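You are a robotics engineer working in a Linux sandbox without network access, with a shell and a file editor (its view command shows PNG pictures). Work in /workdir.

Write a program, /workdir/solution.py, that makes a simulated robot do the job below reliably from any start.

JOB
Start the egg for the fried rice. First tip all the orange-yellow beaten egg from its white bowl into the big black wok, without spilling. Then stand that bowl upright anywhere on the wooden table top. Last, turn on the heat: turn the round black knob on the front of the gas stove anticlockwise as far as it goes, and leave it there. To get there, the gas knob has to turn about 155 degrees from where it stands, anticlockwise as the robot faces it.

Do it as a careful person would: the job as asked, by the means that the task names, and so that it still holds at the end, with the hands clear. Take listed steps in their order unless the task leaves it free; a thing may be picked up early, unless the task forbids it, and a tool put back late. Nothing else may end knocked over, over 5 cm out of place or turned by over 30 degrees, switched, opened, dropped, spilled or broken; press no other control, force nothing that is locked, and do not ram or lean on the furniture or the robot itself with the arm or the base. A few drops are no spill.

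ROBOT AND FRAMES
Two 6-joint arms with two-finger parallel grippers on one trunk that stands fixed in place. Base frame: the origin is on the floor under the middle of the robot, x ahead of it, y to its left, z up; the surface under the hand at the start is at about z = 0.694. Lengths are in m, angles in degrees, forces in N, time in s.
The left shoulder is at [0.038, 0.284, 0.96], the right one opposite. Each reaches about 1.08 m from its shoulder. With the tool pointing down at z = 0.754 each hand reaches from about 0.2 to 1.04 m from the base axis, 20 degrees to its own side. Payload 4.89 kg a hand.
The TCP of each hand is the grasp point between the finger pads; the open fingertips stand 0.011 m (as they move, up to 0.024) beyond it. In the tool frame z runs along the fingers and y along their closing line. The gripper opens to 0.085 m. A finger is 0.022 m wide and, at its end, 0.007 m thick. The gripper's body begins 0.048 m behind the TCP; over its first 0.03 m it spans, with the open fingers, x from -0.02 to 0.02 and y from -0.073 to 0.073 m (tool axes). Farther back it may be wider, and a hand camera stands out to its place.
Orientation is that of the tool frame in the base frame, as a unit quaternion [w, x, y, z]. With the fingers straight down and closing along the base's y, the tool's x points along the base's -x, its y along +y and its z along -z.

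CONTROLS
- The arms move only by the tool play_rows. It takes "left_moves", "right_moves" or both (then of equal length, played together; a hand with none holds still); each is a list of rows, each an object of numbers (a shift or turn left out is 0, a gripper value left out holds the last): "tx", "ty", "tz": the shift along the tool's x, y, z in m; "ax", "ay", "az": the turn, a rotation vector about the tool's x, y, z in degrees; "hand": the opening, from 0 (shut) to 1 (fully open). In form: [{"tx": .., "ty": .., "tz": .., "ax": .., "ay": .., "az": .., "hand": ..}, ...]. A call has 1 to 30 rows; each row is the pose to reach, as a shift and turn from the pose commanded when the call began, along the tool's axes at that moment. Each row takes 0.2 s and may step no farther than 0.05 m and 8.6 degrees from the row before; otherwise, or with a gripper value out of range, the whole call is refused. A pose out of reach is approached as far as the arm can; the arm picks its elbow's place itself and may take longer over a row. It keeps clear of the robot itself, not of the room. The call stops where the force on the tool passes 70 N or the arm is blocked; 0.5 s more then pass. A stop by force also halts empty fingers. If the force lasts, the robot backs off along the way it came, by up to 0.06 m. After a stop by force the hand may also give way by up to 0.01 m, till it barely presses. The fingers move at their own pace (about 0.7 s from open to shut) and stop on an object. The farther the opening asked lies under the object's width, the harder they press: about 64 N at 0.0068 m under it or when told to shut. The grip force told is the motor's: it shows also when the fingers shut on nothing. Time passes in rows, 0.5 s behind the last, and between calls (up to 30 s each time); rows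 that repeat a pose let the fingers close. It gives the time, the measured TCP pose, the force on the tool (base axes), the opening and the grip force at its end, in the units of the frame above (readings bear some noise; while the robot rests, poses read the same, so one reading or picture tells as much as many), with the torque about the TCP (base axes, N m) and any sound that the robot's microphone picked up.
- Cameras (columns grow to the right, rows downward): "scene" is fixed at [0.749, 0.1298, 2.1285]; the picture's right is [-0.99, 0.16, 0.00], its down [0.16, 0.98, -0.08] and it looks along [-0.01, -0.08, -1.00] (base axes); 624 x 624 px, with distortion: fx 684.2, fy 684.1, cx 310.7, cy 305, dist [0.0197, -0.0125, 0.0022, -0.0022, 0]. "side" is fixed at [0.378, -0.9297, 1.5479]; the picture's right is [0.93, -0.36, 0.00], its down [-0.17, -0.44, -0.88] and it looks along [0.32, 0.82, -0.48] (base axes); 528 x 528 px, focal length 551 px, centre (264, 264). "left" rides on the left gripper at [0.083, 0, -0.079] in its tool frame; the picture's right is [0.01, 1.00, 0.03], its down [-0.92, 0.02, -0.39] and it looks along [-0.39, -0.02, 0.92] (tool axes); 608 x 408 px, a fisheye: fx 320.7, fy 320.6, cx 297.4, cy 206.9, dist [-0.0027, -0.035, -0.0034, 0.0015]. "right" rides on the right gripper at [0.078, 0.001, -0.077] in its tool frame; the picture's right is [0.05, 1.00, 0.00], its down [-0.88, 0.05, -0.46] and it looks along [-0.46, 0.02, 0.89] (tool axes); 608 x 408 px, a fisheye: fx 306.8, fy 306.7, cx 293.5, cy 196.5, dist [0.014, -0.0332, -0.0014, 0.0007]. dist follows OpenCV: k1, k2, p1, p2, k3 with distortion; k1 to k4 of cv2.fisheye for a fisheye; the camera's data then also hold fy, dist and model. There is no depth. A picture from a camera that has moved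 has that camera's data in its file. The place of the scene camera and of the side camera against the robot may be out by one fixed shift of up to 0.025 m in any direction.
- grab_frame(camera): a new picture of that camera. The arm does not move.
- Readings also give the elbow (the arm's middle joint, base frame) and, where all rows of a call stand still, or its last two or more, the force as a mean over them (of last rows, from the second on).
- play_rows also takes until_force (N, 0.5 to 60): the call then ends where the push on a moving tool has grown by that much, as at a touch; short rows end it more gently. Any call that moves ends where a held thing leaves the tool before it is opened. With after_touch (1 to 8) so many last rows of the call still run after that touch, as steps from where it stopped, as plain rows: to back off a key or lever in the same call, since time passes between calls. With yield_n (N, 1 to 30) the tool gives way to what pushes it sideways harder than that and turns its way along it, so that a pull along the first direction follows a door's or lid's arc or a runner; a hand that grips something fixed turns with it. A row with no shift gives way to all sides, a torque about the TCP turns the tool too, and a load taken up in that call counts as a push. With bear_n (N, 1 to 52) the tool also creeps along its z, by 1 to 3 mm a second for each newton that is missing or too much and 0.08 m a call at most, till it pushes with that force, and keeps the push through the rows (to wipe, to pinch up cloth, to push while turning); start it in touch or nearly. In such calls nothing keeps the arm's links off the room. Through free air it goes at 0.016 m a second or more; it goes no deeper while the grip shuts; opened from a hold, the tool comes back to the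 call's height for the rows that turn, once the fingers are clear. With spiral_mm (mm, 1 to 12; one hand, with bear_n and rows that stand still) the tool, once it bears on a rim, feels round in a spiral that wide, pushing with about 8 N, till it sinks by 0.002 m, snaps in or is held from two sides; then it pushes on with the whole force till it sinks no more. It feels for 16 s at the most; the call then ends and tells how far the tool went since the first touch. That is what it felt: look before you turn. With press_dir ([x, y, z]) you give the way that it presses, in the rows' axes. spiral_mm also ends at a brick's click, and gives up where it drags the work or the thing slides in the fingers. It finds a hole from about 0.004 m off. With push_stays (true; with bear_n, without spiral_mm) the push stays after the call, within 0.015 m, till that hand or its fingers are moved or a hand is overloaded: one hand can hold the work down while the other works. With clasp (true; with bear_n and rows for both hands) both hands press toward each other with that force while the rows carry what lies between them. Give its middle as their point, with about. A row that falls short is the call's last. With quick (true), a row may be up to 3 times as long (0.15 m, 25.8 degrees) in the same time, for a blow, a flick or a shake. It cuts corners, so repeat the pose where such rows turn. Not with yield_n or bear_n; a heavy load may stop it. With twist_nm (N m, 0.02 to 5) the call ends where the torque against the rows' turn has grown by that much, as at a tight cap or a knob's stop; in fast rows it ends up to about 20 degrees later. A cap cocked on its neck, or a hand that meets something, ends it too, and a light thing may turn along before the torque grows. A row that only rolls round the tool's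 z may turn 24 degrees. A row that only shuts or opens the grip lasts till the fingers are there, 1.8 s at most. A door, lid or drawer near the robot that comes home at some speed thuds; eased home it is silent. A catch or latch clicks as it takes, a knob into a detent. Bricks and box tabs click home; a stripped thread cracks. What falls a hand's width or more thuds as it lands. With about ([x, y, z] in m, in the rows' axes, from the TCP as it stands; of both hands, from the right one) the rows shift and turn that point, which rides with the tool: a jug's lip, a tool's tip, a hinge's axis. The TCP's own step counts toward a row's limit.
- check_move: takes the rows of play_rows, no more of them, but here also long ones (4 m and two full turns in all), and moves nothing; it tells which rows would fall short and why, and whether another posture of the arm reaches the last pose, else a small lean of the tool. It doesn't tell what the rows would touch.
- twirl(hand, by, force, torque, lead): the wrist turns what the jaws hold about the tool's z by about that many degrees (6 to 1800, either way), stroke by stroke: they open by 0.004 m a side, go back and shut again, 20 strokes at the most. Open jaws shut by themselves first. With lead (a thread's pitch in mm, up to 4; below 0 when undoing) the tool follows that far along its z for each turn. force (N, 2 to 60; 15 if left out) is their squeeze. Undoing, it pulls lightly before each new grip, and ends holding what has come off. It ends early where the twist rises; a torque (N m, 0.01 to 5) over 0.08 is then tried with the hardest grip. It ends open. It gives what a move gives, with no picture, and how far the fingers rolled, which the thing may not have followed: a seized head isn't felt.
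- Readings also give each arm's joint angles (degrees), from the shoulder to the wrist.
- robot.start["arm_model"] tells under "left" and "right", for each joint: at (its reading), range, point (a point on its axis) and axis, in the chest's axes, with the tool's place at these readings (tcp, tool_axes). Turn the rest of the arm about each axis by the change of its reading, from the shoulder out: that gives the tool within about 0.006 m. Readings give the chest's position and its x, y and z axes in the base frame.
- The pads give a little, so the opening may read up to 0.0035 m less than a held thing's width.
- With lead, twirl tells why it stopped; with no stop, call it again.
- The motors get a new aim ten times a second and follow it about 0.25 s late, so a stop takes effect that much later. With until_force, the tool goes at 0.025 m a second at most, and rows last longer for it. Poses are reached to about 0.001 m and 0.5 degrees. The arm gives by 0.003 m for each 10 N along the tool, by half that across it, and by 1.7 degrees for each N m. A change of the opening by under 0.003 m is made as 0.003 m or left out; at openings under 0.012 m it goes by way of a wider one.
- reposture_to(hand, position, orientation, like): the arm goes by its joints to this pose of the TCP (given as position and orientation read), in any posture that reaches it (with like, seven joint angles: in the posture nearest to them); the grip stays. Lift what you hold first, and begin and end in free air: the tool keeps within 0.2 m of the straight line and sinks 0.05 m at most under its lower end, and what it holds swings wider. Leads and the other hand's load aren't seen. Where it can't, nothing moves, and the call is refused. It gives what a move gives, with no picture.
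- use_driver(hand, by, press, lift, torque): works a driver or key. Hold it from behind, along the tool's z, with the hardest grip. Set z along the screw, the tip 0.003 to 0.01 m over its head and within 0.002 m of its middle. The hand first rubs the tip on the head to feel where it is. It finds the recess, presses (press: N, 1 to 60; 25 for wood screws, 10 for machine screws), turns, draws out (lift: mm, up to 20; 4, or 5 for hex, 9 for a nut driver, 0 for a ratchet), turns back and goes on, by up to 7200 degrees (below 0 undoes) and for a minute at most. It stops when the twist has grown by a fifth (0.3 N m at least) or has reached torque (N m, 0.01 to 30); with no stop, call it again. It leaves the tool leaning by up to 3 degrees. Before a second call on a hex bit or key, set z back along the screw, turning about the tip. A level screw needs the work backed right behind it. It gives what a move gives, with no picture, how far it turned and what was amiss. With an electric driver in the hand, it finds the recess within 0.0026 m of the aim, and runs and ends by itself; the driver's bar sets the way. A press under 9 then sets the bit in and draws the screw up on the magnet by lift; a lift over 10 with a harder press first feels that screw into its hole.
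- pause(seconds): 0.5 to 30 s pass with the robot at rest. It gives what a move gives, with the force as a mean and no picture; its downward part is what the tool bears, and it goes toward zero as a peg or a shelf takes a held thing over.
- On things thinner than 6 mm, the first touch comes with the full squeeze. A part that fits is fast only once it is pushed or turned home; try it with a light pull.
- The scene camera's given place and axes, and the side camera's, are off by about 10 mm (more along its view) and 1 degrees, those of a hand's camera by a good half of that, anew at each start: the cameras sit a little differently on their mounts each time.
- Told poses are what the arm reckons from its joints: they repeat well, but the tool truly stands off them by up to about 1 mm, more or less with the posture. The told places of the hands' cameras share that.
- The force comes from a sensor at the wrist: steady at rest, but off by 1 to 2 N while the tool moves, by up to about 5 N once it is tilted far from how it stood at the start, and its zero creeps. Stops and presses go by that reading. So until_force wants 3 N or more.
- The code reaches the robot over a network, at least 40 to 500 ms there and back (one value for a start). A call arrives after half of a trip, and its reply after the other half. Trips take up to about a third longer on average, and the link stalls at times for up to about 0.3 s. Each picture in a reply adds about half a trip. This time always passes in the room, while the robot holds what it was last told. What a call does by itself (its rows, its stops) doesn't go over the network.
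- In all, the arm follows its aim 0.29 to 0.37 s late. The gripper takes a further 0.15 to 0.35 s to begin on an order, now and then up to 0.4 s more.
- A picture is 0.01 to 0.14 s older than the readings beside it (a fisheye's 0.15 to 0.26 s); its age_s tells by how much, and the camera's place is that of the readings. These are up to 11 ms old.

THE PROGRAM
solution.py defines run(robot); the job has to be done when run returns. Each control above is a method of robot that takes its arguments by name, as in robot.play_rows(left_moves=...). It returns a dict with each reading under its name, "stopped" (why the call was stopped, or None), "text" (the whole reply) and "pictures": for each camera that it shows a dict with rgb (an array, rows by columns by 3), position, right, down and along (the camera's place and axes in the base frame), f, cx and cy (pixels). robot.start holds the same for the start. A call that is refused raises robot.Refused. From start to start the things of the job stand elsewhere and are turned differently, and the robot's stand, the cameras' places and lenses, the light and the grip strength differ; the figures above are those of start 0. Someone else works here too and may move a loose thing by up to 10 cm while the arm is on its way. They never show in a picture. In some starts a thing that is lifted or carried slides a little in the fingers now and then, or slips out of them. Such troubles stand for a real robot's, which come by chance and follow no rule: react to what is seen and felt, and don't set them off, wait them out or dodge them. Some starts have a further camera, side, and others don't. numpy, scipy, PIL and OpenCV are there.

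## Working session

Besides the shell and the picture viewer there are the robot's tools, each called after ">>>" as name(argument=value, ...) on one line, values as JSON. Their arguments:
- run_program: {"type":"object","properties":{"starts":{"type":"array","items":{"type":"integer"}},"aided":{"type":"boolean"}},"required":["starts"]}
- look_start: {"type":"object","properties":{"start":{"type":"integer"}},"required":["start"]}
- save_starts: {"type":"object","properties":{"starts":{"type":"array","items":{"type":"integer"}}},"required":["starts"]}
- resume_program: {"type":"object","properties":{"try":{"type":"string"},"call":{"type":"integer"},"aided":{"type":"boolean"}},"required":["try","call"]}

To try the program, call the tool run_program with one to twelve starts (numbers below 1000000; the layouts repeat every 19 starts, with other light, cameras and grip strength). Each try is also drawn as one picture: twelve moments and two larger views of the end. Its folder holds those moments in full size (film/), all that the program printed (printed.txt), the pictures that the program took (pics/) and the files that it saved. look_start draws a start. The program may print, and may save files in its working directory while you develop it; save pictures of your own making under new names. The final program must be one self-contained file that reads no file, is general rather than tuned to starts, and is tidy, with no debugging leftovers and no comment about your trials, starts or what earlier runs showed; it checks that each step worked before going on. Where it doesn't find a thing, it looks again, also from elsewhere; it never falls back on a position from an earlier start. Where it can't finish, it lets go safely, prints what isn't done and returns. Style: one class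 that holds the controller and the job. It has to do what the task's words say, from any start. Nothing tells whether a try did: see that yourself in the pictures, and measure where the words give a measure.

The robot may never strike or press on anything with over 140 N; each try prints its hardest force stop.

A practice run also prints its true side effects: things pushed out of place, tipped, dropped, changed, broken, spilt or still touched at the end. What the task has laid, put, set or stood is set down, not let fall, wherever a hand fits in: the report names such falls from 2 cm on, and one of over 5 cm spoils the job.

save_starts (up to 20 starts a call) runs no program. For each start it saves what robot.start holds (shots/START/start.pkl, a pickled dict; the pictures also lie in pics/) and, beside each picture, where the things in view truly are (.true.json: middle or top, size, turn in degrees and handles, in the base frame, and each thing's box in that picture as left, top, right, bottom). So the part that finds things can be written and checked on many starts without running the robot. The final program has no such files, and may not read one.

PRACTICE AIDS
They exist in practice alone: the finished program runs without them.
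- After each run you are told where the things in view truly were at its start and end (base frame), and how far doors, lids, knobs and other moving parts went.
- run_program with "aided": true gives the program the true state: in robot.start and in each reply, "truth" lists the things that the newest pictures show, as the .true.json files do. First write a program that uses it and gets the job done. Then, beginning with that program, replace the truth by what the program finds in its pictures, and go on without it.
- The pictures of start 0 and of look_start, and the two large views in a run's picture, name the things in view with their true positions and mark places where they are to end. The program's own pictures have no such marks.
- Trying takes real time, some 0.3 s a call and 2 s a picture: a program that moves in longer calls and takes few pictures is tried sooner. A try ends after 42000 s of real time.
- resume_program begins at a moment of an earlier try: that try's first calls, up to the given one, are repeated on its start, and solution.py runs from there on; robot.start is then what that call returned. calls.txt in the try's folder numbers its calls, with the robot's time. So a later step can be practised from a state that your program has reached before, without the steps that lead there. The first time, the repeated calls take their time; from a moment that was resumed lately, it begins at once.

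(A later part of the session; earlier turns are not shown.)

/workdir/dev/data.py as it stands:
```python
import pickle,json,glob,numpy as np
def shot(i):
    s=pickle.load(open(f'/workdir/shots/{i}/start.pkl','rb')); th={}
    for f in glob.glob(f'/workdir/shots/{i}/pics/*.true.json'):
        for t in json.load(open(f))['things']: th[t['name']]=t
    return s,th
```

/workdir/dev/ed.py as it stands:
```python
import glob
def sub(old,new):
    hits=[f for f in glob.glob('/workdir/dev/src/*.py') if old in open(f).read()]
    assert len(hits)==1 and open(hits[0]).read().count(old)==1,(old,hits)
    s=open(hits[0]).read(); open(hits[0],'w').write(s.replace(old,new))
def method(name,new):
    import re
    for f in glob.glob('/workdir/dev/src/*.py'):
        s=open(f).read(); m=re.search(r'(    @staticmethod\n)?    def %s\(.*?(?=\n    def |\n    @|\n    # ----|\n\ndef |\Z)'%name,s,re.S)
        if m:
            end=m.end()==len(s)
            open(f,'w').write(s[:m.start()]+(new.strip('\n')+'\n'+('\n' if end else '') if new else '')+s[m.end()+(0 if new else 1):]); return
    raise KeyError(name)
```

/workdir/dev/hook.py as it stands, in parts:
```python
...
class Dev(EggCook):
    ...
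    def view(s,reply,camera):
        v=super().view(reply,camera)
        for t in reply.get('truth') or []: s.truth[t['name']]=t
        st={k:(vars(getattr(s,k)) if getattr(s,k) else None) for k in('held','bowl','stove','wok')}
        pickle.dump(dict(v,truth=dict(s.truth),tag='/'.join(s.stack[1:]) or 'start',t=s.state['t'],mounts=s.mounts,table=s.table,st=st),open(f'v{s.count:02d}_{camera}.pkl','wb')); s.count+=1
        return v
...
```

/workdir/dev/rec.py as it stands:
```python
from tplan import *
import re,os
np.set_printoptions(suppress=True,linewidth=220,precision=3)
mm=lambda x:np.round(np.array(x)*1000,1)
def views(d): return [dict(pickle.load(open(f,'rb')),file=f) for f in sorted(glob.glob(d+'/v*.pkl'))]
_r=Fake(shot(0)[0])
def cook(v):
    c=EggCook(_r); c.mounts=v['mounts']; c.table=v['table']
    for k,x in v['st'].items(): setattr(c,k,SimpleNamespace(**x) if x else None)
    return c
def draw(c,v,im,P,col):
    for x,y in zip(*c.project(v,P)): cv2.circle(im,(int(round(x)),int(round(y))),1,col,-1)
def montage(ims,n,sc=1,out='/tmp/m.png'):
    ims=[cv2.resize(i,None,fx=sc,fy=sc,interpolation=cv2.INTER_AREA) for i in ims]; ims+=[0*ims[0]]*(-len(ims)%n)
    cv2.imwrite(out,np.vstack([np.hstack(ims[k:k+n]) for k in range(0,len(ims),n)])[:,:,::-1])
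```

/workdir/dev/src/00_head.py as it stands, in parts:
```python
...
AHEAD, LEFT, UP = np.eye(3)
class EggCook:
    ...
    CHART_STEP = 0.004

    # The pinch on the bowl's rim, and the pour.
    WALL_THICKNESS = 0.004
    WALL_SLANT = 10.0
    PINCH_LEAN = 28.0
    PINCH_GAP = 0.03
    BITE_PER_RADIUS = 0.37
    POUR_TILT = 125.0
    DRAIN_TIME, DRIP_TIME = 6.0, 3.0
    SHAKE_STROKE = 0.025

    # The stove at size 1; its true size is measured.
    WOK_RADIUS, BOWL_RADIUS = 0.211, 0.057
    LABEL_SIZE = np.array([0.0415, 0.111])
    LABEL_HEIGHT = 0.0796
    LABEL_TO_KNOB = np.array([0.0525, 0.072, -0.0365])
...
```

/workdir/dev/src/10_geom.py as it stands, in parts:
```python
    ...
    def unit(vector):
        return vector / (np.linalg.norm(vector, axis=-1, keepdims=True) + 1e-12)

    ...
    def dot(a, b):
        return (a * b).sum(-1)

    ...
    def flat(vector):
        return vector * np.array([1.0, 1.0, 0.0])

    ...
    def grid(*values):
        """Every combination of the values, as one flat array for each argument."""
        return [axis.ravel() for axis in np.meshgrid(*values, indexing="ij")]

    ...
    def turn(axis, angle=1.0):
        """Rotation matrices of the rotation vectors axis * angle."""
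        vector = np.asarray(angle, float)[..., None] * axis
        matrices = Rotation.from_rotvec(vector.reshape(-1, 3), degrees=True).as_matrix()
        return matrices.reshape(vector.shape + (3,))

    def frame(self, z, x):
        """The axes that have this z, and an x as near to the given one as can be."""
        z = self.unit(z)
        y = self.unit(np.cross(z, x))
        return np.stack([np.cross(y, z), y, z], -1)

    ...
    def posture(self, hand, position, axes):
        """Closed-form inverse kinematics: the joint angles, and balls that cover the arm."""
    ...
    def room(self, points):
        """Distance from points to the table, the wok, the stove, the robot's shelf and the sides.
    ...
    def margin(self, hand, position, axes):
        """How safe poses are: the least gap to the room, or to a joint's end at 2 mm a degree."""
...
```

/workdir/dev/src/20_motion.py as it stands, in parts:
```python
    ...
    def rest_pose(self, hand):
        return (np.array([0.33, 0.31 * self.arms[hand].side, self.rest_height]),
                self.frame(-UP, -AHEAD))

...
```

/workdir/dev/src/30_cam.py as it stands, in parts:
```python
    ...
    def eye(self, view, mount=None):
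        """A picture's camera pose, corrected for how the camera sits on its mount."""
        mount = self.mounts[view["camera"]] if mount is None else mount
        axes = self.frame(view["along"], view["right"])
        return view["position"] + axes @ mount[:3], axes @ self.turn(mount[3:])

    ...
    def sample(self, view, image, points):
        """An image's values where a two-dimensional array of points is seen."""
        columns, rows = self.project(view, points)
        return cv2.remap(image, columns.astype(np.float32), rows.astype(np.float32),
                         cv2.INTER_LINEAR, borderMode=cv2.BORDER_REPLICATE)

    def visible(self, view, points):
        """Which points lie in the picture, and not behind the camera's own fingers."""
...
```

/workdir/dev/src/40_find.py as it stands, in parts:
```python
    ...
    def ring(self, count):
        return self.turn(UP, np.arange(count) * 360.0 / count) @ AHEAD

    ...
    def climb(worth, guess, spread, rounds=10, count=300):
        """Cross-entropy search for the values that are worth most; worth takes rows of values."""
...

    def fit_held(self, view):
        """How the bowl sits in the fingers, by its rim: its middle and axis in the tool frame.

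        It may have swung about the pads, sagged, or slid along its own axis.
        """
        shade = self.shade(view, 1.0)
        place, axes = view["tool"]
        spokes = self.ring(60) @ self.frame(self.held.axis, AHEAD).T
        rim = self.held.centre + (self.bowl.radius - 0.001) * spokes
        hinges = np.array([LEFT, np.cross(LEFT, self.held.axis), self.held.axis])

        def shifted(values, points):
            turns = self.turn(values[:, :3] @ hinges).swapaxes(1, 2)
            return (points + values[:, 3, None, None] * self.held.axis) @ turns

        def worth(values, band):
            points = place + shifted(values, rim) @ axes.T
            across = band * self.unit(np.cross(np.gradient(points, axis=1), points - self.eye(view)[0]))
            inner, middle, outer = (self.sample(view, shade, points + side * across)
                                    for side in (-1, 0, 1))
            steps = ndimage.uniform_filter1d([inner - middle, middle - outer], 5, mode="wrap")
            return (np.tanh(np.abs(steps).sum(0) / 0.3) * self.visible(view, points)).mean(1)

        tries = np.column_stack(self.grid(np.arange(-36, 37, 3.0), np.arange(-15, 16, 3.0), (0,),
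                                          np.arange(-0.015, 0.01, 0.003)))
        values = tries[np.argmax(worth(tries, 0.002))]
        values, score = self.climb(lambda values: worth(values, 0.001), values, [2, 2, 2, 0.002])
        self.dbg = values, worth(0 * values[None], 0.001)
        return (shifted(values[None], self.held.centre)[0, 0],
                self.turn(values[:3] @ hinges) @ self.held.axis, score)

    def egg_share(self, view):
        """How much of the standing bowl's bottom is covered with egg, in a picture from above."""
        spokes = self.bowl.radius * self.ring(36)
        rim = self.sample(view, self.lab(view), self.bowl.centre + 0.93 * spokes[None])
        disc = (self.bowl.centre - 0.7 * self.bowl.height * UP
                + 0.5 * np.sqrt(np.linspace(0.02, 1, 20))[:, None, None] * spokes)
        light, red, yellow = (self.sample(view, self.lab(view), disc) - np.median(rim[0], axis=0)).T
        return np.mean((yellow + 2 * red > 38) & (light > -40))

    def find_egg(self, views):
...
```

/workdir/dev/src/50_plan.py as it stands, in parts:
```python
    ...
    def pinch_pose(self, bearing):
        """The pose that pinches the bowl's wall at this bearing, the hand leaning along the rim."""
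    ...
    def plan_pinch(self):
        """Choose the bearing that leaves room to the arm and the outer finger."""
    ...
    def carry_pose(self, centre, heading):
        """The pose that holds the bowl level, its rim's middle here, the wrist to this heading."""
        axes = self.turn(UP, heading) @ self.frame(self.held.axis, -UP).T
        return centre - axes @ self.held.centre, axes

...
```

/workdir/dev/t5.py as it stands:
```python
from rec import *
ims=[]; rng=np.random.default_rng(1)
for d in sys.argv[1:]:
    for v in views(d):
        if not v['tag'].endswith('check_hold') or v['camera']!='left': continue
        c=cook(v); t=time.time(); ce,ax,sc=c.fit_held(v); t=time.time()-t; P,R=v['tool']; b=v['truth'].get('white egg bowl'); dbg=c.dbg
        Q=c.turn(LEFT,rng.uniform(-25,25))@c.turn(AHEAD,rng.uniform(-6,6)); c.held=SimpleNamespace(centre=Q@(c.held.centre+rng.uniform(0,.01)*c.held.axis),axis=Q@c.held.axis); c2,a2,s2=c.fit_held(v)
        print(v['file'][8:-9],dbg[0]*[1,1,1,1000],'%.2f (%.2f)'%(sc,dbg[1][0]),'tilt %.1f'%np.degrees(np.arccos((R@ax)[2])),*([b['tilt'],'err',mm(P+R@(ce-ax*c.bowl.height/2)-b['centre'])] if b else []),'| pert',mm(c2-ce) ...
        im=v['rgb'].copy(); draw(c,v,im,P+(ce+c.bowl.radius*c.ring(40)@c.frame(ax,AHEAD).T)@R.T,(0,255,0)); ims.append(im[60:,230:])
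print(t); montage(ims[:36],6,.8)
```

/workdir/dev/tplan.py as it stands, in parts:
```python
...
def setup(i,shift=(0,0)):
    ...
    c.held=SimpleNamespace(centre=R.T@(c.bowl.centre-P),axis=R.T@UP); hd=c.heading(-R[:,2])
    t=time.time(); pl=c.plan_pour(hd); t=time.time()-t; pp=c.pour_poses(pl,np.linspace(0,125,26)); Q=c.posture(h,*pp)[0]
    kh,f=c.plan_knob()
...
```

```bash
cd /workdir/dev; python - <<'E'
from ed import *
method('pour_poses','''
    def pour_poses(self, plans, tilts):
        """For each plan, the poses that tip the bowl about a point of its lip, and that lip's way.

        A plan holds the wrist's heading at the outset, the lip's bearing from it, how far the bowl
        swivels while it tips, and for some tilts how far the lip is short of the wok's middle and
        how high it is over the wok's rim.
        """
        heading, bearing, swivel = plans[:, :3].T[..., None]
        bowl_axes = (self.turn(UP, heading + bearing + swivel * tilts / self.POUR_TILTS[-1])
                     @ self.turn(LEFT, tilts))
        axes = bowl_axes @ self.carry_pose(UP, -bearing)[1]
        blend = np.array([np.interp(tilts, self.POUR_TILTS, row) for row in np.eye(5)])
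        short = plans[:, [3, 3, 4, 5, 6]] @ blend
        height = plans[:, 7:] @ blend[1:] + (self.bowl.height + 0.03) * blend[0]
        homeward = self.unit(self.flat(self.arms[self.hand].base - self.wok.centre))
        lip = self.wok.centre + short[..., None] * homeward + height[..., None] * UP
        return lip - self.bowl.radius * bowl_axes[..., 0] - axes @ self.held.centre, axes, lip
''')
method('plan_pour','''
    def plan_pour(self):
        """Choose a safe pour that is low and central while the egg runs, so that it cannot slosh."""
        tilts = np.linspace(0, self.POUR_TILTS[-1], 16)
        flow = 0.1 + np.exp(-((tilts - 55) / 25) ** 2)

        def worth(plans):
            places, axes, lip = self.pour_poses(plans, tilts)
            under = self.room(places + axes @ self.held.centre) - self.bowl.radius
            margins = np.minimum(self.margin(self.hand, places, axes), under + 0.005).min(1)
            jumps = np.abs(np.diff(self.posture(self.hand, places, axes)[0], axis=1)).max((1, 2))
            splash = lip[..., 2] + 1.5 * np.linalg.norm(self.flat(lip - self.wok.centre), axis=-1)
            return (3e4 * np.minimum(margins, 0.018) - 2e3 * splash @ flow / flow.sum()
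                    - 3 * jumps - 0.2 * np.abs(plans[:, 2]))

        homeward = self.heading(self.arms[self.hand].base - self.wok.centre)
        plain = self.grid(homeward + np.arange(-75, 76, 25.0), np.arange(140, 281, 20.0),
                          np.arange(-120, 121, 30.0), (0.04, 0.1), (0.06,))
        plans = np.repeat(np.column_stack(plain), (1, 1, 1, 4, 4), axis=1)
        plan = plans[np.argmax(worth(plans))]
        for _ in range(3):
            plan = self.climb(worth, plan, np.repeat((10, 0.015, 0.025), (3, 4, 4)), 8)[0]
        if self.margin(self.hand, *self.pour_poses(plan[None], tilts)[:2]).min() < 0.005:
            raise RuntimeError("the arm cannot tip the bowl over the wok")
        return plan
''')
sub("POUR_TILT = 125.0","POUR_TILTS = (0.0, 42.0, 67.0, 92.0, 125.0)")
E
cat > t7.py <<'E'
from tplan import *
np.set_printoptions(suppress=True,linewidth=220)
for i in range(19):
    c,K,l,n,s=setup(i); c.state=dict(c.state,right_position=c.rest_pose('right')[0],right_orientation=[0,0,1,0])
    P,R=c.pinch_pose(c.plan_pinch()); c.held=SimpleNamespace(centre=R.T@(c.bowl.centre-P),axis=R.T@UP)
    t=time.time(); p=c.plan_pour(); t=time.time()-t
    a,b,lip=(x[0] for x in c.pour_poses(p[None],np.linspace(0,125,126))); Q,balls=c.posture('left',a,b)
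    print(i,p[:3].round(),(p[3:]*1e3).round(),'m %.3f'%c.margin('left',a,b).min(),'far %.2f'%max(((x-c.wok.centre)@-n).max() for x,r in balls),Q.min(0).astype(int),Q.max(0).astype(int),'%.1fs'%t)
E
OMP_NUM_THREADS=1 python t7.py
```

```text
0 [176. 236.  89.] [  1.  -0.  35.  46. -20. -45.  42.  64.] m 0.018 far -0.09 [  8  47  29 114  58   0] [ 26  60  82 243 100 114] 0.5s
1 [171. 240.  81.] [  1.  -1.  44.  57. -23. -48.  44.  77.] m 0.018 far -0.09 [ 11  44  30 113  56  -1] [ 30  58  85 243 100 113] 0.5s
2 [164. 246.  59.] [  2.  -2.  48.  53. -22. -42.  56.  97.] m 0.022 far -0.09 [  7  53  24 113  40  -8] [ 29  63  65 239  96 119] 0.5s
3 [163. 245.  57.] [  1.  -2.  43.  52. -21. -47.  56. 102.] m 0.020 far -0.09 [ 11  53  24 113  40  -6] [ 33  63  66 239  98 119] 0.5s
4 [127. 265.  80.] [ 31.   1.  61. 112. -21.  -8. 122. 137.] m 0.018 far -0.11 [ 14  43  20 100  39 -42] [ 28  62  72 235  77  99] 0.5s
5 [143. 248.  85.] [ 30.   7.  75. 110. -21. -50.  65.  96.] m 0.021 far -0.09 [ 13  35  23 100  44 -24] [ 32  53  86 233  87 111] 0.5s
6 [140. 247.  96.] [  1.  -0.  50.  62. -23. -48.  63.  84.] m 0.019 far -0.08 [ 11  47  24 108  44 -31] [ 26  62  75 239  83 109] 0.5s
7 [150. 247.  78.] [  5.   1.  83.  62. -26. -47.  56.  70.] m 0.025 far -0.08 [  7  38  23 103  39 -22] [ 27  55  77 236  88 115] 0.5s
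8 [128. 271.  86.] [ 48.  85.  75. 100. -15.  -7.   4. 102.] m 0.015 far -0.17 [ 12  50  21 103  43 -45] [ 23  58  63 238  89  88] 0.5s
9 [191. 238.  60.] [  1.  -0.  37.  50. -20. -47.  44. 100.] m 0.016 far -0.09 [  4  42  29 110  54  13] [ 27  58  87 242 107 118] 0.5s
10 [141. 255.  86.] [ 34.   7.  73.  81. -17. -28.  76.  86.] m 0.022 far -0.12 [ 10  45  22 104  45 -31] [ 25  60  71 235  83 104] 0.5s
11 [187. 236.  71.] [  1.  -0.  41.  47. -22. -49.  36.  72.] m 0.018 far -0.09 [  4  43  27 110  56   9] [ 26  59  86 242 105 117] 0.5s
12 [146. 261.  63.] [ 22.   6.  78. 102. -15.  -8. 108. 109.] m 0.024 far -0.13 [  8  55  21 113  39 -27] [ 26  69  64 244  86 107] 0.5s
13 [136. 268.  60.] [  6.  54.  54.  95. -18.  -2.  27. 100.] m 0.016 far -0.15 [ 14  60  21 115  39 -32] [ 30  67  61 248  83 101] 0.5s
14 [198. 237.  50.] [  0.  -0.  38.  51. -22. -46.  37.  92.] m 0.017 far -0.09 [  7  41  27 107  56  24] [ 31  59  91 247 111 119] 0.5s
15 [179. 248.  48.] [ 18.   3.  78.  98. -22. -39.  61. 125.] m 0.024 far -0.11 [  0  32  26 104  42   2] [ 26  51  86 236 102 119] 0.5s
16 [205. 233.  57.] [  0.  -1.  38.  54. -22. -48.  39. 110.] m 0.018 far -0.08 [  1  37  30 106  57  27] [ 26  56  97 243 112 121] 0.5s
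17 [209. 232.  43.] [  0.  -0.  44.  39. -20. -46.  30.  84.] m 0.019 far -0.08 [ -2  36  33 106  48  31] [ 26  55  94 247 114 126] 0.5s
18 [139. 257.  82.] [ 26.  -1.  66.  99. -23. -29.  98. 124.] m 0.018 far -0.12 [ 11  39  21 101  44 -31] [ 28  56  77 232  83 104] 0.5s
```

```bash
cd /workdir/dev; python - <<'E'
from ed import *
method('fit_held','''
    def fit_held(self, view):
        """How the bowl sits in the fingers: its middle and axis in the tool frame, and a score.

        It may have swung about the pads, sagged, or slid. Its rim and its outline, which is close
        to a half ball's, are laid onto the picture's edges.
        """
        shade = self.shade(view, 1.0)
        (place, axes), eye, radius = view["tool"], self.eye(view)[0], self.bowl.radius
        hinges = np.array([LEFT, np.cross(LEFT, self.held.axis), self.held.axis])

        def sitting(values):
            turns = self.turn(values[:, :3] @ hinges)
            axis = turns @ self.held.axis
            return turns @ self.held.centre + values[:, 3:] * axis, axis

        def edges(points, band):
            sight = self.unit(points - eye)
            run = np.gradient(sight, axis=1)
            across = band * self.unit(np.cross(run, sight))
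            left, middle, right = (self.sample(view, shade, points + side * across)
                                   for side in (-1, 0, 1))
            steps = ndimage.uniform_filter1d([left - middle, middle - right], 5)
            return np.tanh(np.abs(steps).sum(0) / 0.2) * self.visible(view, points)

        def worth(values, band):
            centre, axis = (part @ axes.T for part in sitting(values))
            sight = place + centre - eye
            rim = radius * self.ring(48) @ self.frame(axis, sight).swapaxes(1, 2)
            ball = radius / np.sqrt(1 - radius ** 2 / self.dot(sight, sight)).clip(0.3)
            outline = (ball[:, None, None] * self.ring(48)[14:35]
                       @ self.frame(sight, axis).swapaxes(1, 2))
            self.dbg2 = eye + sight[0] + outline[0]
            openness = np.clip(-self.dot(self.unit(sight), axis) / 0.12, 0.5, 1)
            return (openness * edges(eye + sight[:, None] + rim, band).mean(1)
                    + 0.6 * edges(eye + sight[:, None] + outline, 2 * band).mean(1)) / 1.6

        tries = np.column_stack(self.grid(np.arange(-24, 25, 3.0), np.arange(-12, 13, 3.0), (-3, 0, 3),
                                          np.arange(-0.021, 0.007, 0.003)))
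        values = tries[np.argmax(worth(tries, 0.002))]
        values, score = self.climb(lambda values: worth(values, 0.0012), values, [2, 2, 2, 0.002])
        self.dbg = values, worth(0 * values[None], 0.0012)
        return *(part[0] for part in sitting(values[None])), score
''')
E
cat > t8.py <<'E'
from rec import *
ims=[]
for d in sys.argv[1:]:
    V=[v for v in views(d) if v['tag'].endswith('check_hold')]
    if not V: continue
    v=V[0]; c=cook(v); P,R=v['tool']; ce=P+R@c.held.centre; ax=R@c.held.axis; r=c.bowl.radius; eye=c.eye(v)[0]; s=ce-eye
    im=v['rgb'].copy(); draw(c,v,im,ce+r*c.ring(48),(0,255,0)); draw(c,v,im,ce+r/np.sqrt(1-r*r/(s@s))*c.ring(48)[14:35]@c.frame(s,ax).T,(255,0,255)); ims.append(im[40:,230:])
montage(ims[:8],4,1.2)
E
python t8.py ../runs/014*
```

```text
(no output)
```

View /tmp/m.png

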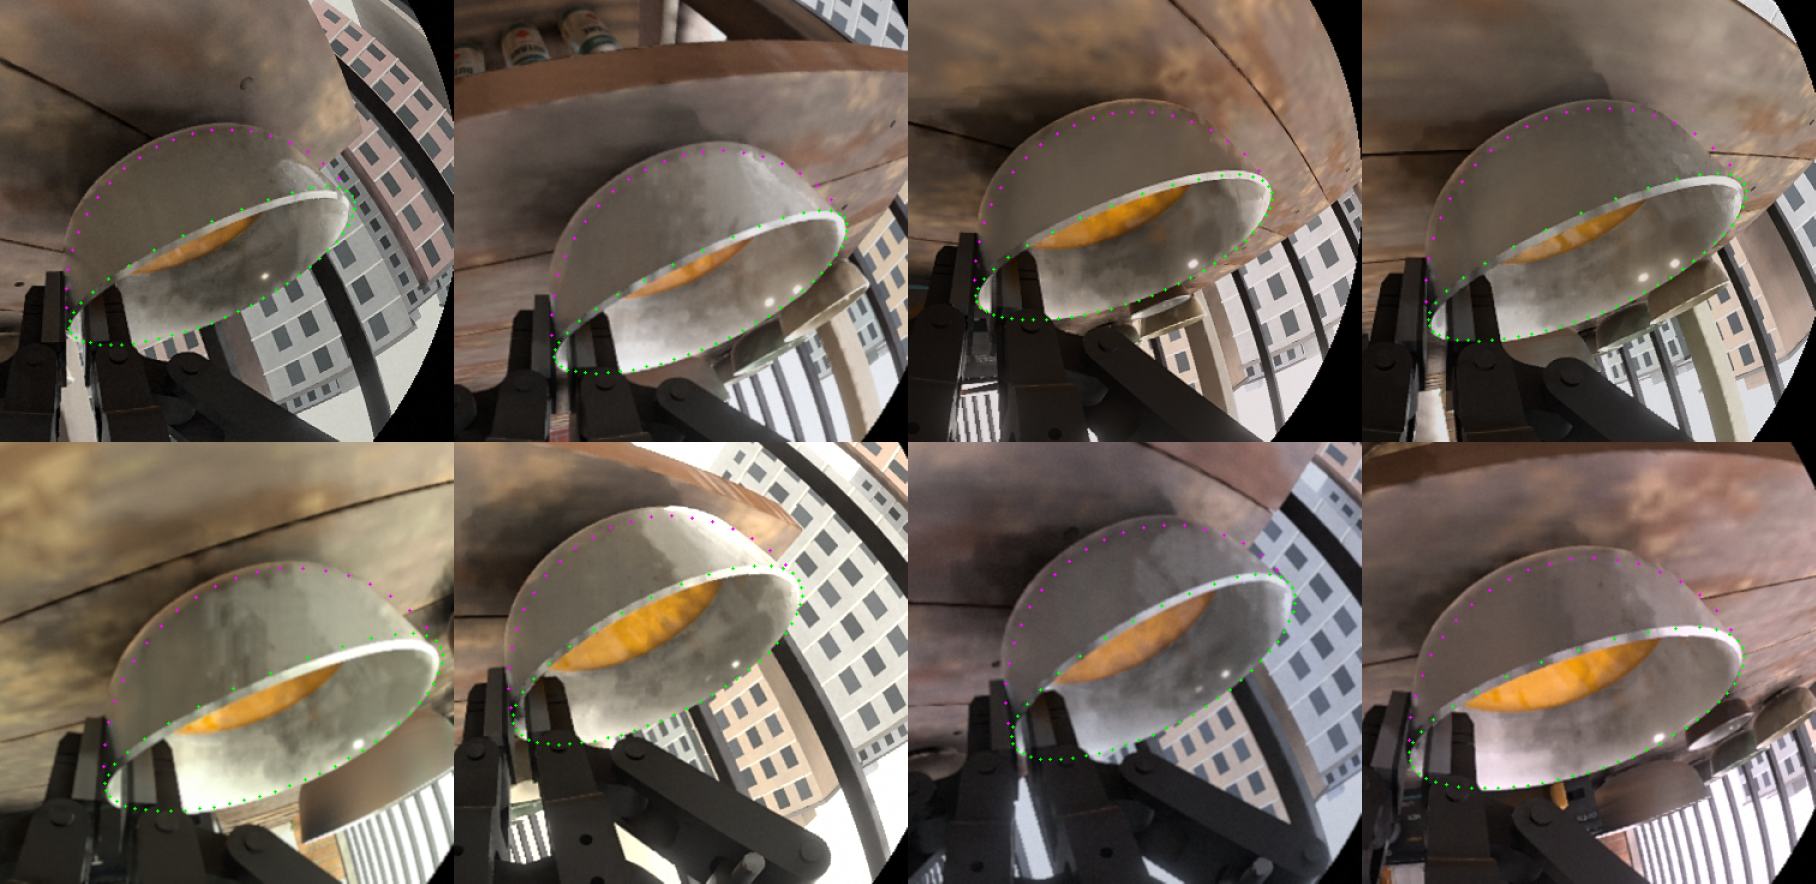

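```bash
cd /workdir/dev; python - <<'E'
from ed import *
method('fit_held','''
    def fit_held(self, view):
        """How the bowl sits in the fingers: its middle and axis in the tool frame, and a score.

        It may have swung about the pads, sagged, or slid. Its rim and its belly, which is close
        to a ball, are laid onto the picture's edges.
        """
        shade = self.shade(view, 1.0)
        (place, axes), eye, radius = view["tool"], self.eye(view)[0], self.bowl.radius
        hinges = np.array([LEFT, np.cross(LEFT, self.held.axis), self.held.axis])

        def sitting(values):
            turns = self.turn(values[:, :3] @ hinges)
            axis = turns @ self.held.axis
            return turns @ self.held.centre + values[:, 3:] * axis, axis

        def edges(sights, band):
            across = band * self.unit(np.cross(np.gradient(sights, axis=1), sights))
            left, middle, right = (self.sample(view, shade, eye + sights + side * across)
                                   for side in (-1, 0, 1))
            steps = ndimage.uniform_filter1d([left - middle, middle - right], 5)
            return (np.tanh(np.abs(steps).sum(0) / 0.2) * self.visible(view, eye + sights)).mean(1)

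        def worth(values, band):
            centre, axis = (part @ axes.T for part in sitting(values))
            middle = place + centre - eye
            rim = radius * self.ring(48) @ self.frame(axis, middle).swapaxes(1, 2)
            spread = 0.96 / np.sqrt(np.maximum(1 - radius ** 2 / self.dot(middle, middle), 0.1))
            belly = radius * self.ring(48)[15:34] @ self.frame(middle, axis).swapaxes(1, 2)
            belly = spread[:, None, None] * belly - 0.1 * radius * axis[:, None]
            openness = np.clip(-self.dot(self.unit(middle), axis) / 0.2, 0.5, 1)
            return (0.6 * openness * edges(middle[:, None] + rim, band)
                    + 0.4 * edges(middle[:, None] + belly, band + 0.0005))

        tries = np.column_stack(self.grid(np.arange(-24, 25, 3.0), np.arange(-12, 13, 3.0), (-3, 0, 3),
                                          np.arange(-0.021, 0.007, 0.003)))
        values = tries[np.argmax(worth(tries, 0.002))]
        values, score = self.climb(lambda values: worth(values, 0.0012), values, [2, 2, 2, 0.002])
        self.dbg = values, worth(0 * values[None], 0.0012)
        return *(part[0] for part in sitting(values[None])), score
''')
E
sed -i 's/montage(ims\[:36\],6,.8)/montage(ims[-26:],7,.7)/' t5.py; OMP_NUM_THREADS=1 python t5.py ../runs/011* ../runs/014*
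```

```text
011_start0/v15 [ 0.622  1.351  0.882 -2.366] 0.64 (0.57) tilt 1.5 0 err [-0.1  1.9 -1.1] | pert [ 0.1  0.  -0.3] 0.3 0.65
011_start0/v16 [-0.218  0.079  1.537 -1.679] 0.58 (0.42) tilt 0.6 2 err [ 0.6  2.1 -0.5] | pert [-0. -0.  0.] 0.0 0.58
011_start0/v18 [  9.621 -12.604   3.341 -17.595] 0.57 (0.42) tilt 15.3 1 err [-15.4  -5.1 -27.5] | pert [-0. -0.  0.] 0.0 0.57
011_start0/v19 [ 2.455 -1.333 -1.749 -3.231] 0.62 (0.43) tilt 127.3 126 err [ 2.6 -1.8  2. ] | pert [ 2.4  1.5 -6.9] 3.6 0.62
011_start0/v20 [  9.75  -12.177   2.821 -17.937] 0.57 (0.42) tilt 15.3 1 err [-15.4  -5.2 -27.5] | pert [-19.3  10.6 -17.4] 14.8 0.57
011_start0/v21 [ 0.711  0.511  0.691 -3.32 ] 0.56 (0.37) tilt 1.0 1 err [ 0.6  2.4 -1.3] | pert [-0.  -0.2  0.6] 0.5 0.56
011_start5/v15 [ 2.627  1.751 -1.875 -5.34 ] 0.57 (0.43) tilt 3.1 0 err [-2.3  3.4 -2.9] | pert [-0. -0.  0.] 0.0 0.57
011_start5/v16 [ 4.187  1.492 -1.745 -5.556] 0.54 (0.40) tilt 4.4 1 err [-3.5  2.4 -3.5] | pert [-0.  0. -0.] 0.0 0.54
011_start5/v18 [ -8.556   6.108   1.646 -20.589] 0.57 (0.40) tilt 10.6 1 err [10.5  5.6 -9.4] | pert [-1.1 -2.1 -0.7] 18.1 0.55
011_start5/v19 [ 5.81   0.891 -3.547 -7.111] 0.61 (0.32) tilt 124.0 126 err [ 0.6 -4.3  1.7] | pert [-0.  0. -0.] 0.0 0.61
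011_start5/v20 [ -0.126 -10.86   -4.166 -24.337] 0.58 (0.36) tilt 10.7 1 err [ -0.4  -9.6 -32.6] | pert [ -7.8  12.9 -34.3] 7.9 0.54
011_start5/v21 [ 3.854  1.908 -1.95  -7.474] 0.53 (0.24) tilt 4.1 2 err [-3.3  4.  -3.6] | pert [ 0. -0. -0.] 0.0 0.53
014_start1/v15 [ 4.446  2.554 -0.429 -4.021] 0.57 (0.51) tilt 5.0 0 err [-5.7  0.6 -2.2] | pert [-0.  0. -0.] 0.0 0.57
014_start1/v16 [ 1.097 -0.724 -0.252 -2.047] 0.56 (0.31) tilt 1.6 2 err [-2.8  1.6 -2. ] | pert [ 0.  0. -0.] 0.0 0.56
014_start1/v18 [ 13.227  -9.653  -0.076 -19.002] 0.61 (0.38) tilt 16.2 2 err [-16.9   1.2 -27.2] | pert [ -9.8  10.5 -20.8] 15.1 0.54
014_start1/v19 [ 4.025  0.947 -3.629 -4.496] 0.61 (0.54) tilt 125.9 126 err [ 2.4 -3.  -1.1] | pert [ 0.3  0.5 -2.8] 3.6 0.62
014_start1/v20 [ -6.332   9.947  -1.429 -24.666] 0.52 (0.43) tilt 11.6 2 err [ 11.8   7.  -12.8] | pert [-0.5 -2.1 -9.1] 13.5 0.53
014_start1/v21 [ 5.341  5.173 -0.78  -7.133] 0.55 (0.36) tilt 7.3 2 err [-6.9  3.5 -1.7] | pert [-0. -0.  0.] 0.0 0.55
014_start12/v15 [ 0.529  1.171  0.565 -2.052] 0.62 (0.57) tilt 1.3 0 err [ 1.4  2.8 -1.4] | pert [ 0. -0. -0.] 0.0 0.62
014_start12/v16 [ 3.166  0.515 -1.648 -4.9  ] 0.48 (0.33) tilt 3.2 2 err [ 2.1  3.3 -2.9] | pert [ 0. -0.  0.] 0.1 0.48
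014_start12/v18 [  6.71   -6.492  -3.987 -24.317] 0.62 (0.38) tilt 9.0 2 err [ -4.1  -2.4 -29.2] | pert [ -5.8   9.2 -24.2] 8.5 0.57
014_start12/v19 [ 1.263  1.467  0.042 -0.666] 0.57 (0.51) tilt 123.6 125 err [-0.2 -2.7 -0.7] | pert [-0.1 -0.3  2.7] 3.6 0.57
014_start12/v20 [ 4.839 -2.175 -0.635 -3.404] 0.60 (0.38) tilt 5.3 2 err [-1.4  1.6 -3.7] | pert [-0.  0.  0.] 0.0 0.60
014_start12/v21 [ 3.056  1.196 -1.003 -4.823] 0.53 (0.34) tilt 3.2 2 err [ 0.7  3.7 -1.8] | pert [ 0.  0. -0.] 0.0 0.53
014_start13/v15 [ 5.922  1.752 -2.844 -6.92 ] 0.57 (0.37) tilt 6.1 0 err [-0.4  2.1 -5.5] | pert [-0.  0. -0.] 0.0 0.57
014_start13/v16 [ 5.828  0.473 -2.89  -6.508] 0.49 (0.27) tilt 5.6 1 err [ 0.2  1.9 -5.6] | pert [ 1.7  0.4 -3.8] 4.2 0.50
014_start13/v18 [ 3.151  2.101  1.467 -3.849] 0.55 (0.32) tilt 3.6 1 err [-1.   3.9 -1.4] | pert [-1.  -0.6  4.1] 1.3 0.50
014_start13/v19 [ 3.966  3.724 -2.635 -8.707] 0.56 (0.36) tilt 121.5 126 err [ 1.5 -7.1  0.5] | pert [-0.  0.  0.] 0.0 0.56
014_start13/v20 [-0.428  1.529  0.294 -6.244] 0.59 (0.26) tilt 1.4 4 err [-0.2  2.5 -2.9] | pert [ 0.  -0.7  3.3] 3.6 0.59
014_start13/v21 [-1.558 -0.313  2.285 -4.025] 0.60 (0.26) tilt 1.7 4 err [-1.4  1.7 -2.8] | pert [-0. -0.  0.] 0.0 0.60
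014_start14/v15 [ 5.339  0.634 -3.444 -4.827] 0.57 (0.50) tilt 5.3 0 err [-2.1  1.  -4.6] | pert [-0.  0.  0.] 0.1 0.57
014_start14/v16 [ 0.418 -0.08  -0.111 -2.234] 0.53 (0.30) tilt 0.7 2 err [-0.4  2.3 -1. ] | pert [ 0. -0.  0.] 0.0 0.53
014_start14/v18 [ 1.309 -0.414  0.685 -1.989] 0.57 (0.36) tilt 1.7 2 err [-2.1  1.5 -1.1] | pert [-0.  0.  0.] 0.0 0.58
014_start14/v19 [ 6.131  1.591 -3.873 -6.229] 0.61 (0.40) tilt 126.1 126 err [ 1.7 -5.   1.4] | pert [-0. -0.  0.] 0.0 0.61
014_start14/v20 [ 3.675  1.686 -0.647 -5.1  ] 0.59 (0.39) tilt 4.1 1 err [-2.2  3.5 -2.3] | pert [ 0. -0.  0.] 0.0 0.59
014_start14/v21 [ 1.186  0.039  1.399 -1.938] 0.54 (0.39) tilt 1.2 2 err [-2.   2.8 -0.3] | pert [-1.2 -0.6  3. ] 2.0 0.53
014_start16/v15 [ 4.731 -0.659 -3.258 -2.109] 0.57 (0.54) tilt 4.7 0 err [-0.7  1.3 -4.2] | pert [-0. -0.  0.] 0.0 0.57
014_start16/v16 [ 3.249  0.136 -0.488 -3.531] 0.51 (0.39) tilt 3.3 2 err [-1.3  3.5 -2.9] | pert [-0.  0.  0.] 0.1 0.51
014_start16/v18 [ 8.582  0.869 -5.746 -9.265] 0.57 (0.43) tilt 8.5 2 err [-2.3  3.3 -8.5] | pert [-0. -0.  0.] 0.0 0.57
014_start16/v19 [ 5.501  1.835 -3.537 -5.478] 0.58 (0.40) tilt 125.6 126 err [ 2.1 -4.2  0.3] | pert [-0.  0.  0.] 0.0 0.58
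014_start16/v20 [ 2.078 -0.3   -0.487 -2.827] 0.59 (0.43) tilt 2.2 2 err [-1.7  2.9 -2.5] | pert [-0.2  0.4  3.2] 6.9 0.57
014_start16/v21 [ 6.796 -1.317 -3.476 -5.248] 0.51 (0.41) tilt 7.1 2 err [-1.4  2.1 -5.9] | pert [-1.2  1.5 -5.3] 6.4 0.51
014_start21/v15 [ 5.82   0.328 -4.408 -5.903] 0.62 (0.38) tilt 5.7 0 err [ 0.2  1.8 -5.8] | pert [0. 0. 0.] 0.1 0.62
014_start21/v16 [  8.774   3.929  -4.721 -11.06 ] 0.53 (0.30) tilt 9.7 1 err [-3.2  5.  -5.9] | pert [-0.1 -1.  -0.6] 6.1 0.54
014_start21/v18 [ 7.056 -0.23  -2.954 -7.263] 0.65 (0.33) tilt 6.8 2 err [-1.4  3.  -5.1] | pert [-0. -0.  0.] 0.0 0.65
014_start21/v19 [ 4.997  2.413 -2.717 -5.798] 0.52 (0.37) tilt 123.0 126 err [-0.1 -4.  -1.3] | pert [0.  0.  0.1] 0.1 0.52
014_start21/v20 [ 5.206  0.955 -1.605 -7.105] 0.63 (0.34) tilt 5.4 2 err [-2.   3.9 -4.2] | pert [-0. -0.  0.] 0.0 0.63
014_start21/v21 [12.983  3.327  6.986 -9.288] 0.55 (0.20) tilt 13.0 2 err [-17.7   1.   -3.8] | pert [ 0. -0. -0.] 0.0 0.55
014_start22/v15 [ 5.603  2.728 -2.453 -7.153] 0.55 (0.37) tilt 6.1 0 err [-2.6  2.3 -4.7] | pert [ 2.2 -0.1  2.5] 3.7 0.52
014_start22/v16 [ 4.014  1.736 -2.217 -6.137] 0.48 (0.29) tilt 4.1 2 err [-0.7  2.7 -3.8] | pert [-0.  -0.1  0.5] 0.5 0.49
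014_start22/v18 [ 7.42   0.943 -3.038 -7.668] 0.65 (0.39) tilt 7.0 2 err [-2.   3.  -5.9] | pert [-0. -0.  0.] 0.0 0.65
014_start22/v19 [ 4.727  4.454  4.468 -2.826] 0.54 (0.41) tilt 121.1 125 err [-8.1 -3.5 -4. ] | pert [-0. -0. -0.] 0.1 0.54
014_start22/v20 [ 6.425  1.454 -2.891 -7.456] 0.63 (0.35) tilt 6.3 2 err [-2.1  3.  -5.5] | pert [ 0.3 -0.1  0.1] 0.4 0.64
014_start22/v21 [ 4.084  2.139 -2.963 -7.241] 0.56 (0.28) tilt 4.7 1 err [-0.2  3.1 -4.5] | pert [ 0.   0.  -0.9] 1.1 0.56
014_start28/v15 [ 6.629  3.342 -4.189 -7.972] 0.60 (0.48) tilt 7.3 0 err [ 0.5  4.2 -5.3] | pert [-0.  0. -0.] 0.0 0.60
014_start28/v16 [ 9.026  5.208  5.158 -8.106] 0.54 (0.34) tilt 10.0 2 err [-10.7   7.6  -2. ] | pert [-6.9 -1.8  7. ] 4.7 0.54
014_start28/v18 [ 7.103  1.735 -3.622 -8.392] 0.60 (0.38) tilt 7.2 1 err [-2.   4.1 -5.7] | pert [ 3.2  0.7 -1.7] 3.9 0.61
014_start28/v19 [ 6.944  2.677 -3.303 -7.981] 0.58 (0.37) tilt 125.5 126 err [ 2.7 -6.3  0.6] | pert [ 0. -0.  0.] 0.0 0.58
014_start28/v20 [ 6.185  2.229 -3.165 -8.549] 0.58 (0.35) tilt 6.4 2 err [-0.7  3.5 -5.3] | pert [0. 0. 0.] 0.0 0.58
014_start28/v21 [ 3.736  2.844  3.519 -3.579] 0.54 (0.34) tilt 5.1 1 err [-3.7  6.1  1. ] | pert [ 0.  0. -0.] 0.0 0.54
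014_start4/v15 [ 2.778  3.422 -0.579 -4.601] 0.57 (0.47) tilt 4.3 0 err [-0.7  4.9 -0.6] | pert [ 0.1 -0.1 -0.7] 3.7 0.56
014_start4/v16 [-0.1   -0.201  0.273 -1.193] 0.52 (0.42) tilt 0.7 2 err [ 0.2  2.3 -0. ] | pert [-0.  -0.   0.1] 0.1 0.52
014_start4/v18 [ -2.016   8.41   -2.328 -19.909] 0.62 (0.53) tilt 8.5 1 err [10.2  1.6 -8.7] | pert [ -1.2  -0.5 -10.7] 10.0 0.60
014_start4/v19 [-1.391 -4.484 -1.933 -2.117] 0.53 (0.19) tilt 129.3 126 err [-1.4 -3.3  2.5] | pert [-1.   0.2  1.3] 4.4 0.57
014_start4/v20 [-6.941 -4.065  4.333 -3.984] 0.68 (0.31) tilt 8.0 8 err [-4.2  3.7  1. ] | pert [ 0.  0. -0.] 0.0 0.68
014_start4/v21 [ -6.596  -2.799   1.181 -10.455] 0.60 (0.25) tilt 7.1 7 err [-2.3 -0.1 -0.2] | pert [ 0.2 -0.  -0.5] 0.7 0.60
014_start4/v22 [ -2.908  -2.268   0.042 -18.638] 0.57 (0.25) tilt 4.2 7 err [-3.  -0.3  1.4] | pert [-0.2 -0.   0.2] 0.0 0.57
014_start4/v23 [ -1.832  -2.564   1.494 -15.66 ] 0.73 (0.24) tilt 3.3 3 err [-4.2 -1.2  3.1] | pert [-0.  0. -0.] 0.0 0.73
014_start4/v24 [  0.871  -0.441   1.323 -17.546] 0.56 (0.14) tilt 0.9 3 err [-5.9 -0.7  2.8] | pert [-2.  -0.8  0.8] 2.8 0.56
014_start4/v25 [  0.343  -1.478  -1.507 -18.471] 0.49 (0.15) tilt 1.5 3 err [-0.9 -1.9  1.1] | pert [ 0.3 -0.6 -3. ] 5.9 0.50
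014_start4/v26 [  0.489  -5.776  -0.781 -16.694] 0.60 (0.18) tilt 6.0 6 err [-0.7 -3.8  2.9] | pert [ 0. -0. -0.] 0.0 0.60
014_start4/v27 [  1.278  -4.364  -0.906 -16.207] 0.59 (0.20) tilt 4.2 5 err [-4.9 -0.8  3.3] | pert [ 0.4  0.1 -2. ] 2.0 0.59
014_start4/v28 [  1.43   -2.656   0.387 -15.531] 0.68 (0.21) tilt 2.6 2 err [-5.1  1.2  2.9] | pert [ 0.  0. -0.] 0.0 0.68
014_start4/v29 [  0.18   -3.866   1.667 -14.454] 0.60 (0.25) tilt 3.9 3 err [-4.3 -3.5  3.3] | pert [ 0. -0.  0.] 0.0 0.60
014_start6/v15 [ 5.505 -0.879 -3.96  -2.247] 0.58 (0.57) tilt 5.5 0 err [-0.2  2.3 -4.7] | pert [ 0.1  1.2 -3.6] 4.7 0.60
014_start6/v16 [  7.935   9.213  -5.12  -13.805] 0.52 (0.38) tilt 11.9 2 err [ 0.2 10.2 -3.3] | pert [0. 0. 0.] 0.0 0.52
014_start6/v18 [ 6.769 -1.966 -5.901 -5.571] 0.61 (0.45) tilt 6.9 2 err [-0.2  1.4 -6.8] | pert [-0.4  0.1 -0.8] 1.2 0.59
014_start6/v19 [ 2.446  0.156 -1.622 -2.302] 0.59 (0.54) tilt 125.2 126 err [-1.6 -3.9 -0. ] | pert [ 0.  0. -0.] 0.0 0.59
014_start6/v20 [ 3.636 -3.341 -3.695 -2.443] 0.56 (0.44) tilt 5.0 3 err [-1.5  1.2 -4.8] | pert [-0.9 -0.7  5.1] 6.1 0.55
014_start6/v21 [-2.907 -3.614  1.662 -3.948] 0.55 (0.29) tilt 4.6 8 err [-1.7  3.5 -1.5] | pert [-0.2 -0.1  0.7] 0.5 0.55
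014_start7/v33 [ 1.95  -0.506  0.2   -0.442] 0.51 (0.42) tilt 2.0 0 err [-2.   0.2 -2.1] | pert [ 0.  0. -0.] 0.0 0.51
014_start7/v34 [ 1.869  1.601 -2.09  -9.603] 0.48 (0.20) tilt 2.3 2 err [-1.8  2.1 -5. ] | pert [ 2.2  0.8 -6.9] 5.3 0.48
014_start7/v36 [ 4.95  -1.853 -2.612 -7.389] 0.58 (0.31) tilt 5.5 1 err [-2.4  1.7 -6.7] | pert [-0.1 -0.1  3.6] 5.3 0.61
014_start7/v37 [  1.534   2.726  -3.034 -12.383] 0.57 (0.33) tilt 122.2 125 err [ 3.2 -7.2  1.5] | pert [ 0.  0. -0.] 0.0 0.57
014_start7/v38 [ 12.041   9.098   2.149 -21.966] 0.55 (0.26) tilt 14.7 7 err [-15.3  17.2  -7.8] | pert [-9.8 -2.4  4.3] 10.7 0.60
014_start7/v39 [ -1.755   2.614  -3.036 -10.396] 0.51 (0.30) tilt 3.4 7 err [ 0.   2.3 -4.6] | pert [ 7.6  2.5 -9. ] 6.8 0.53
0.16430258750915527
```

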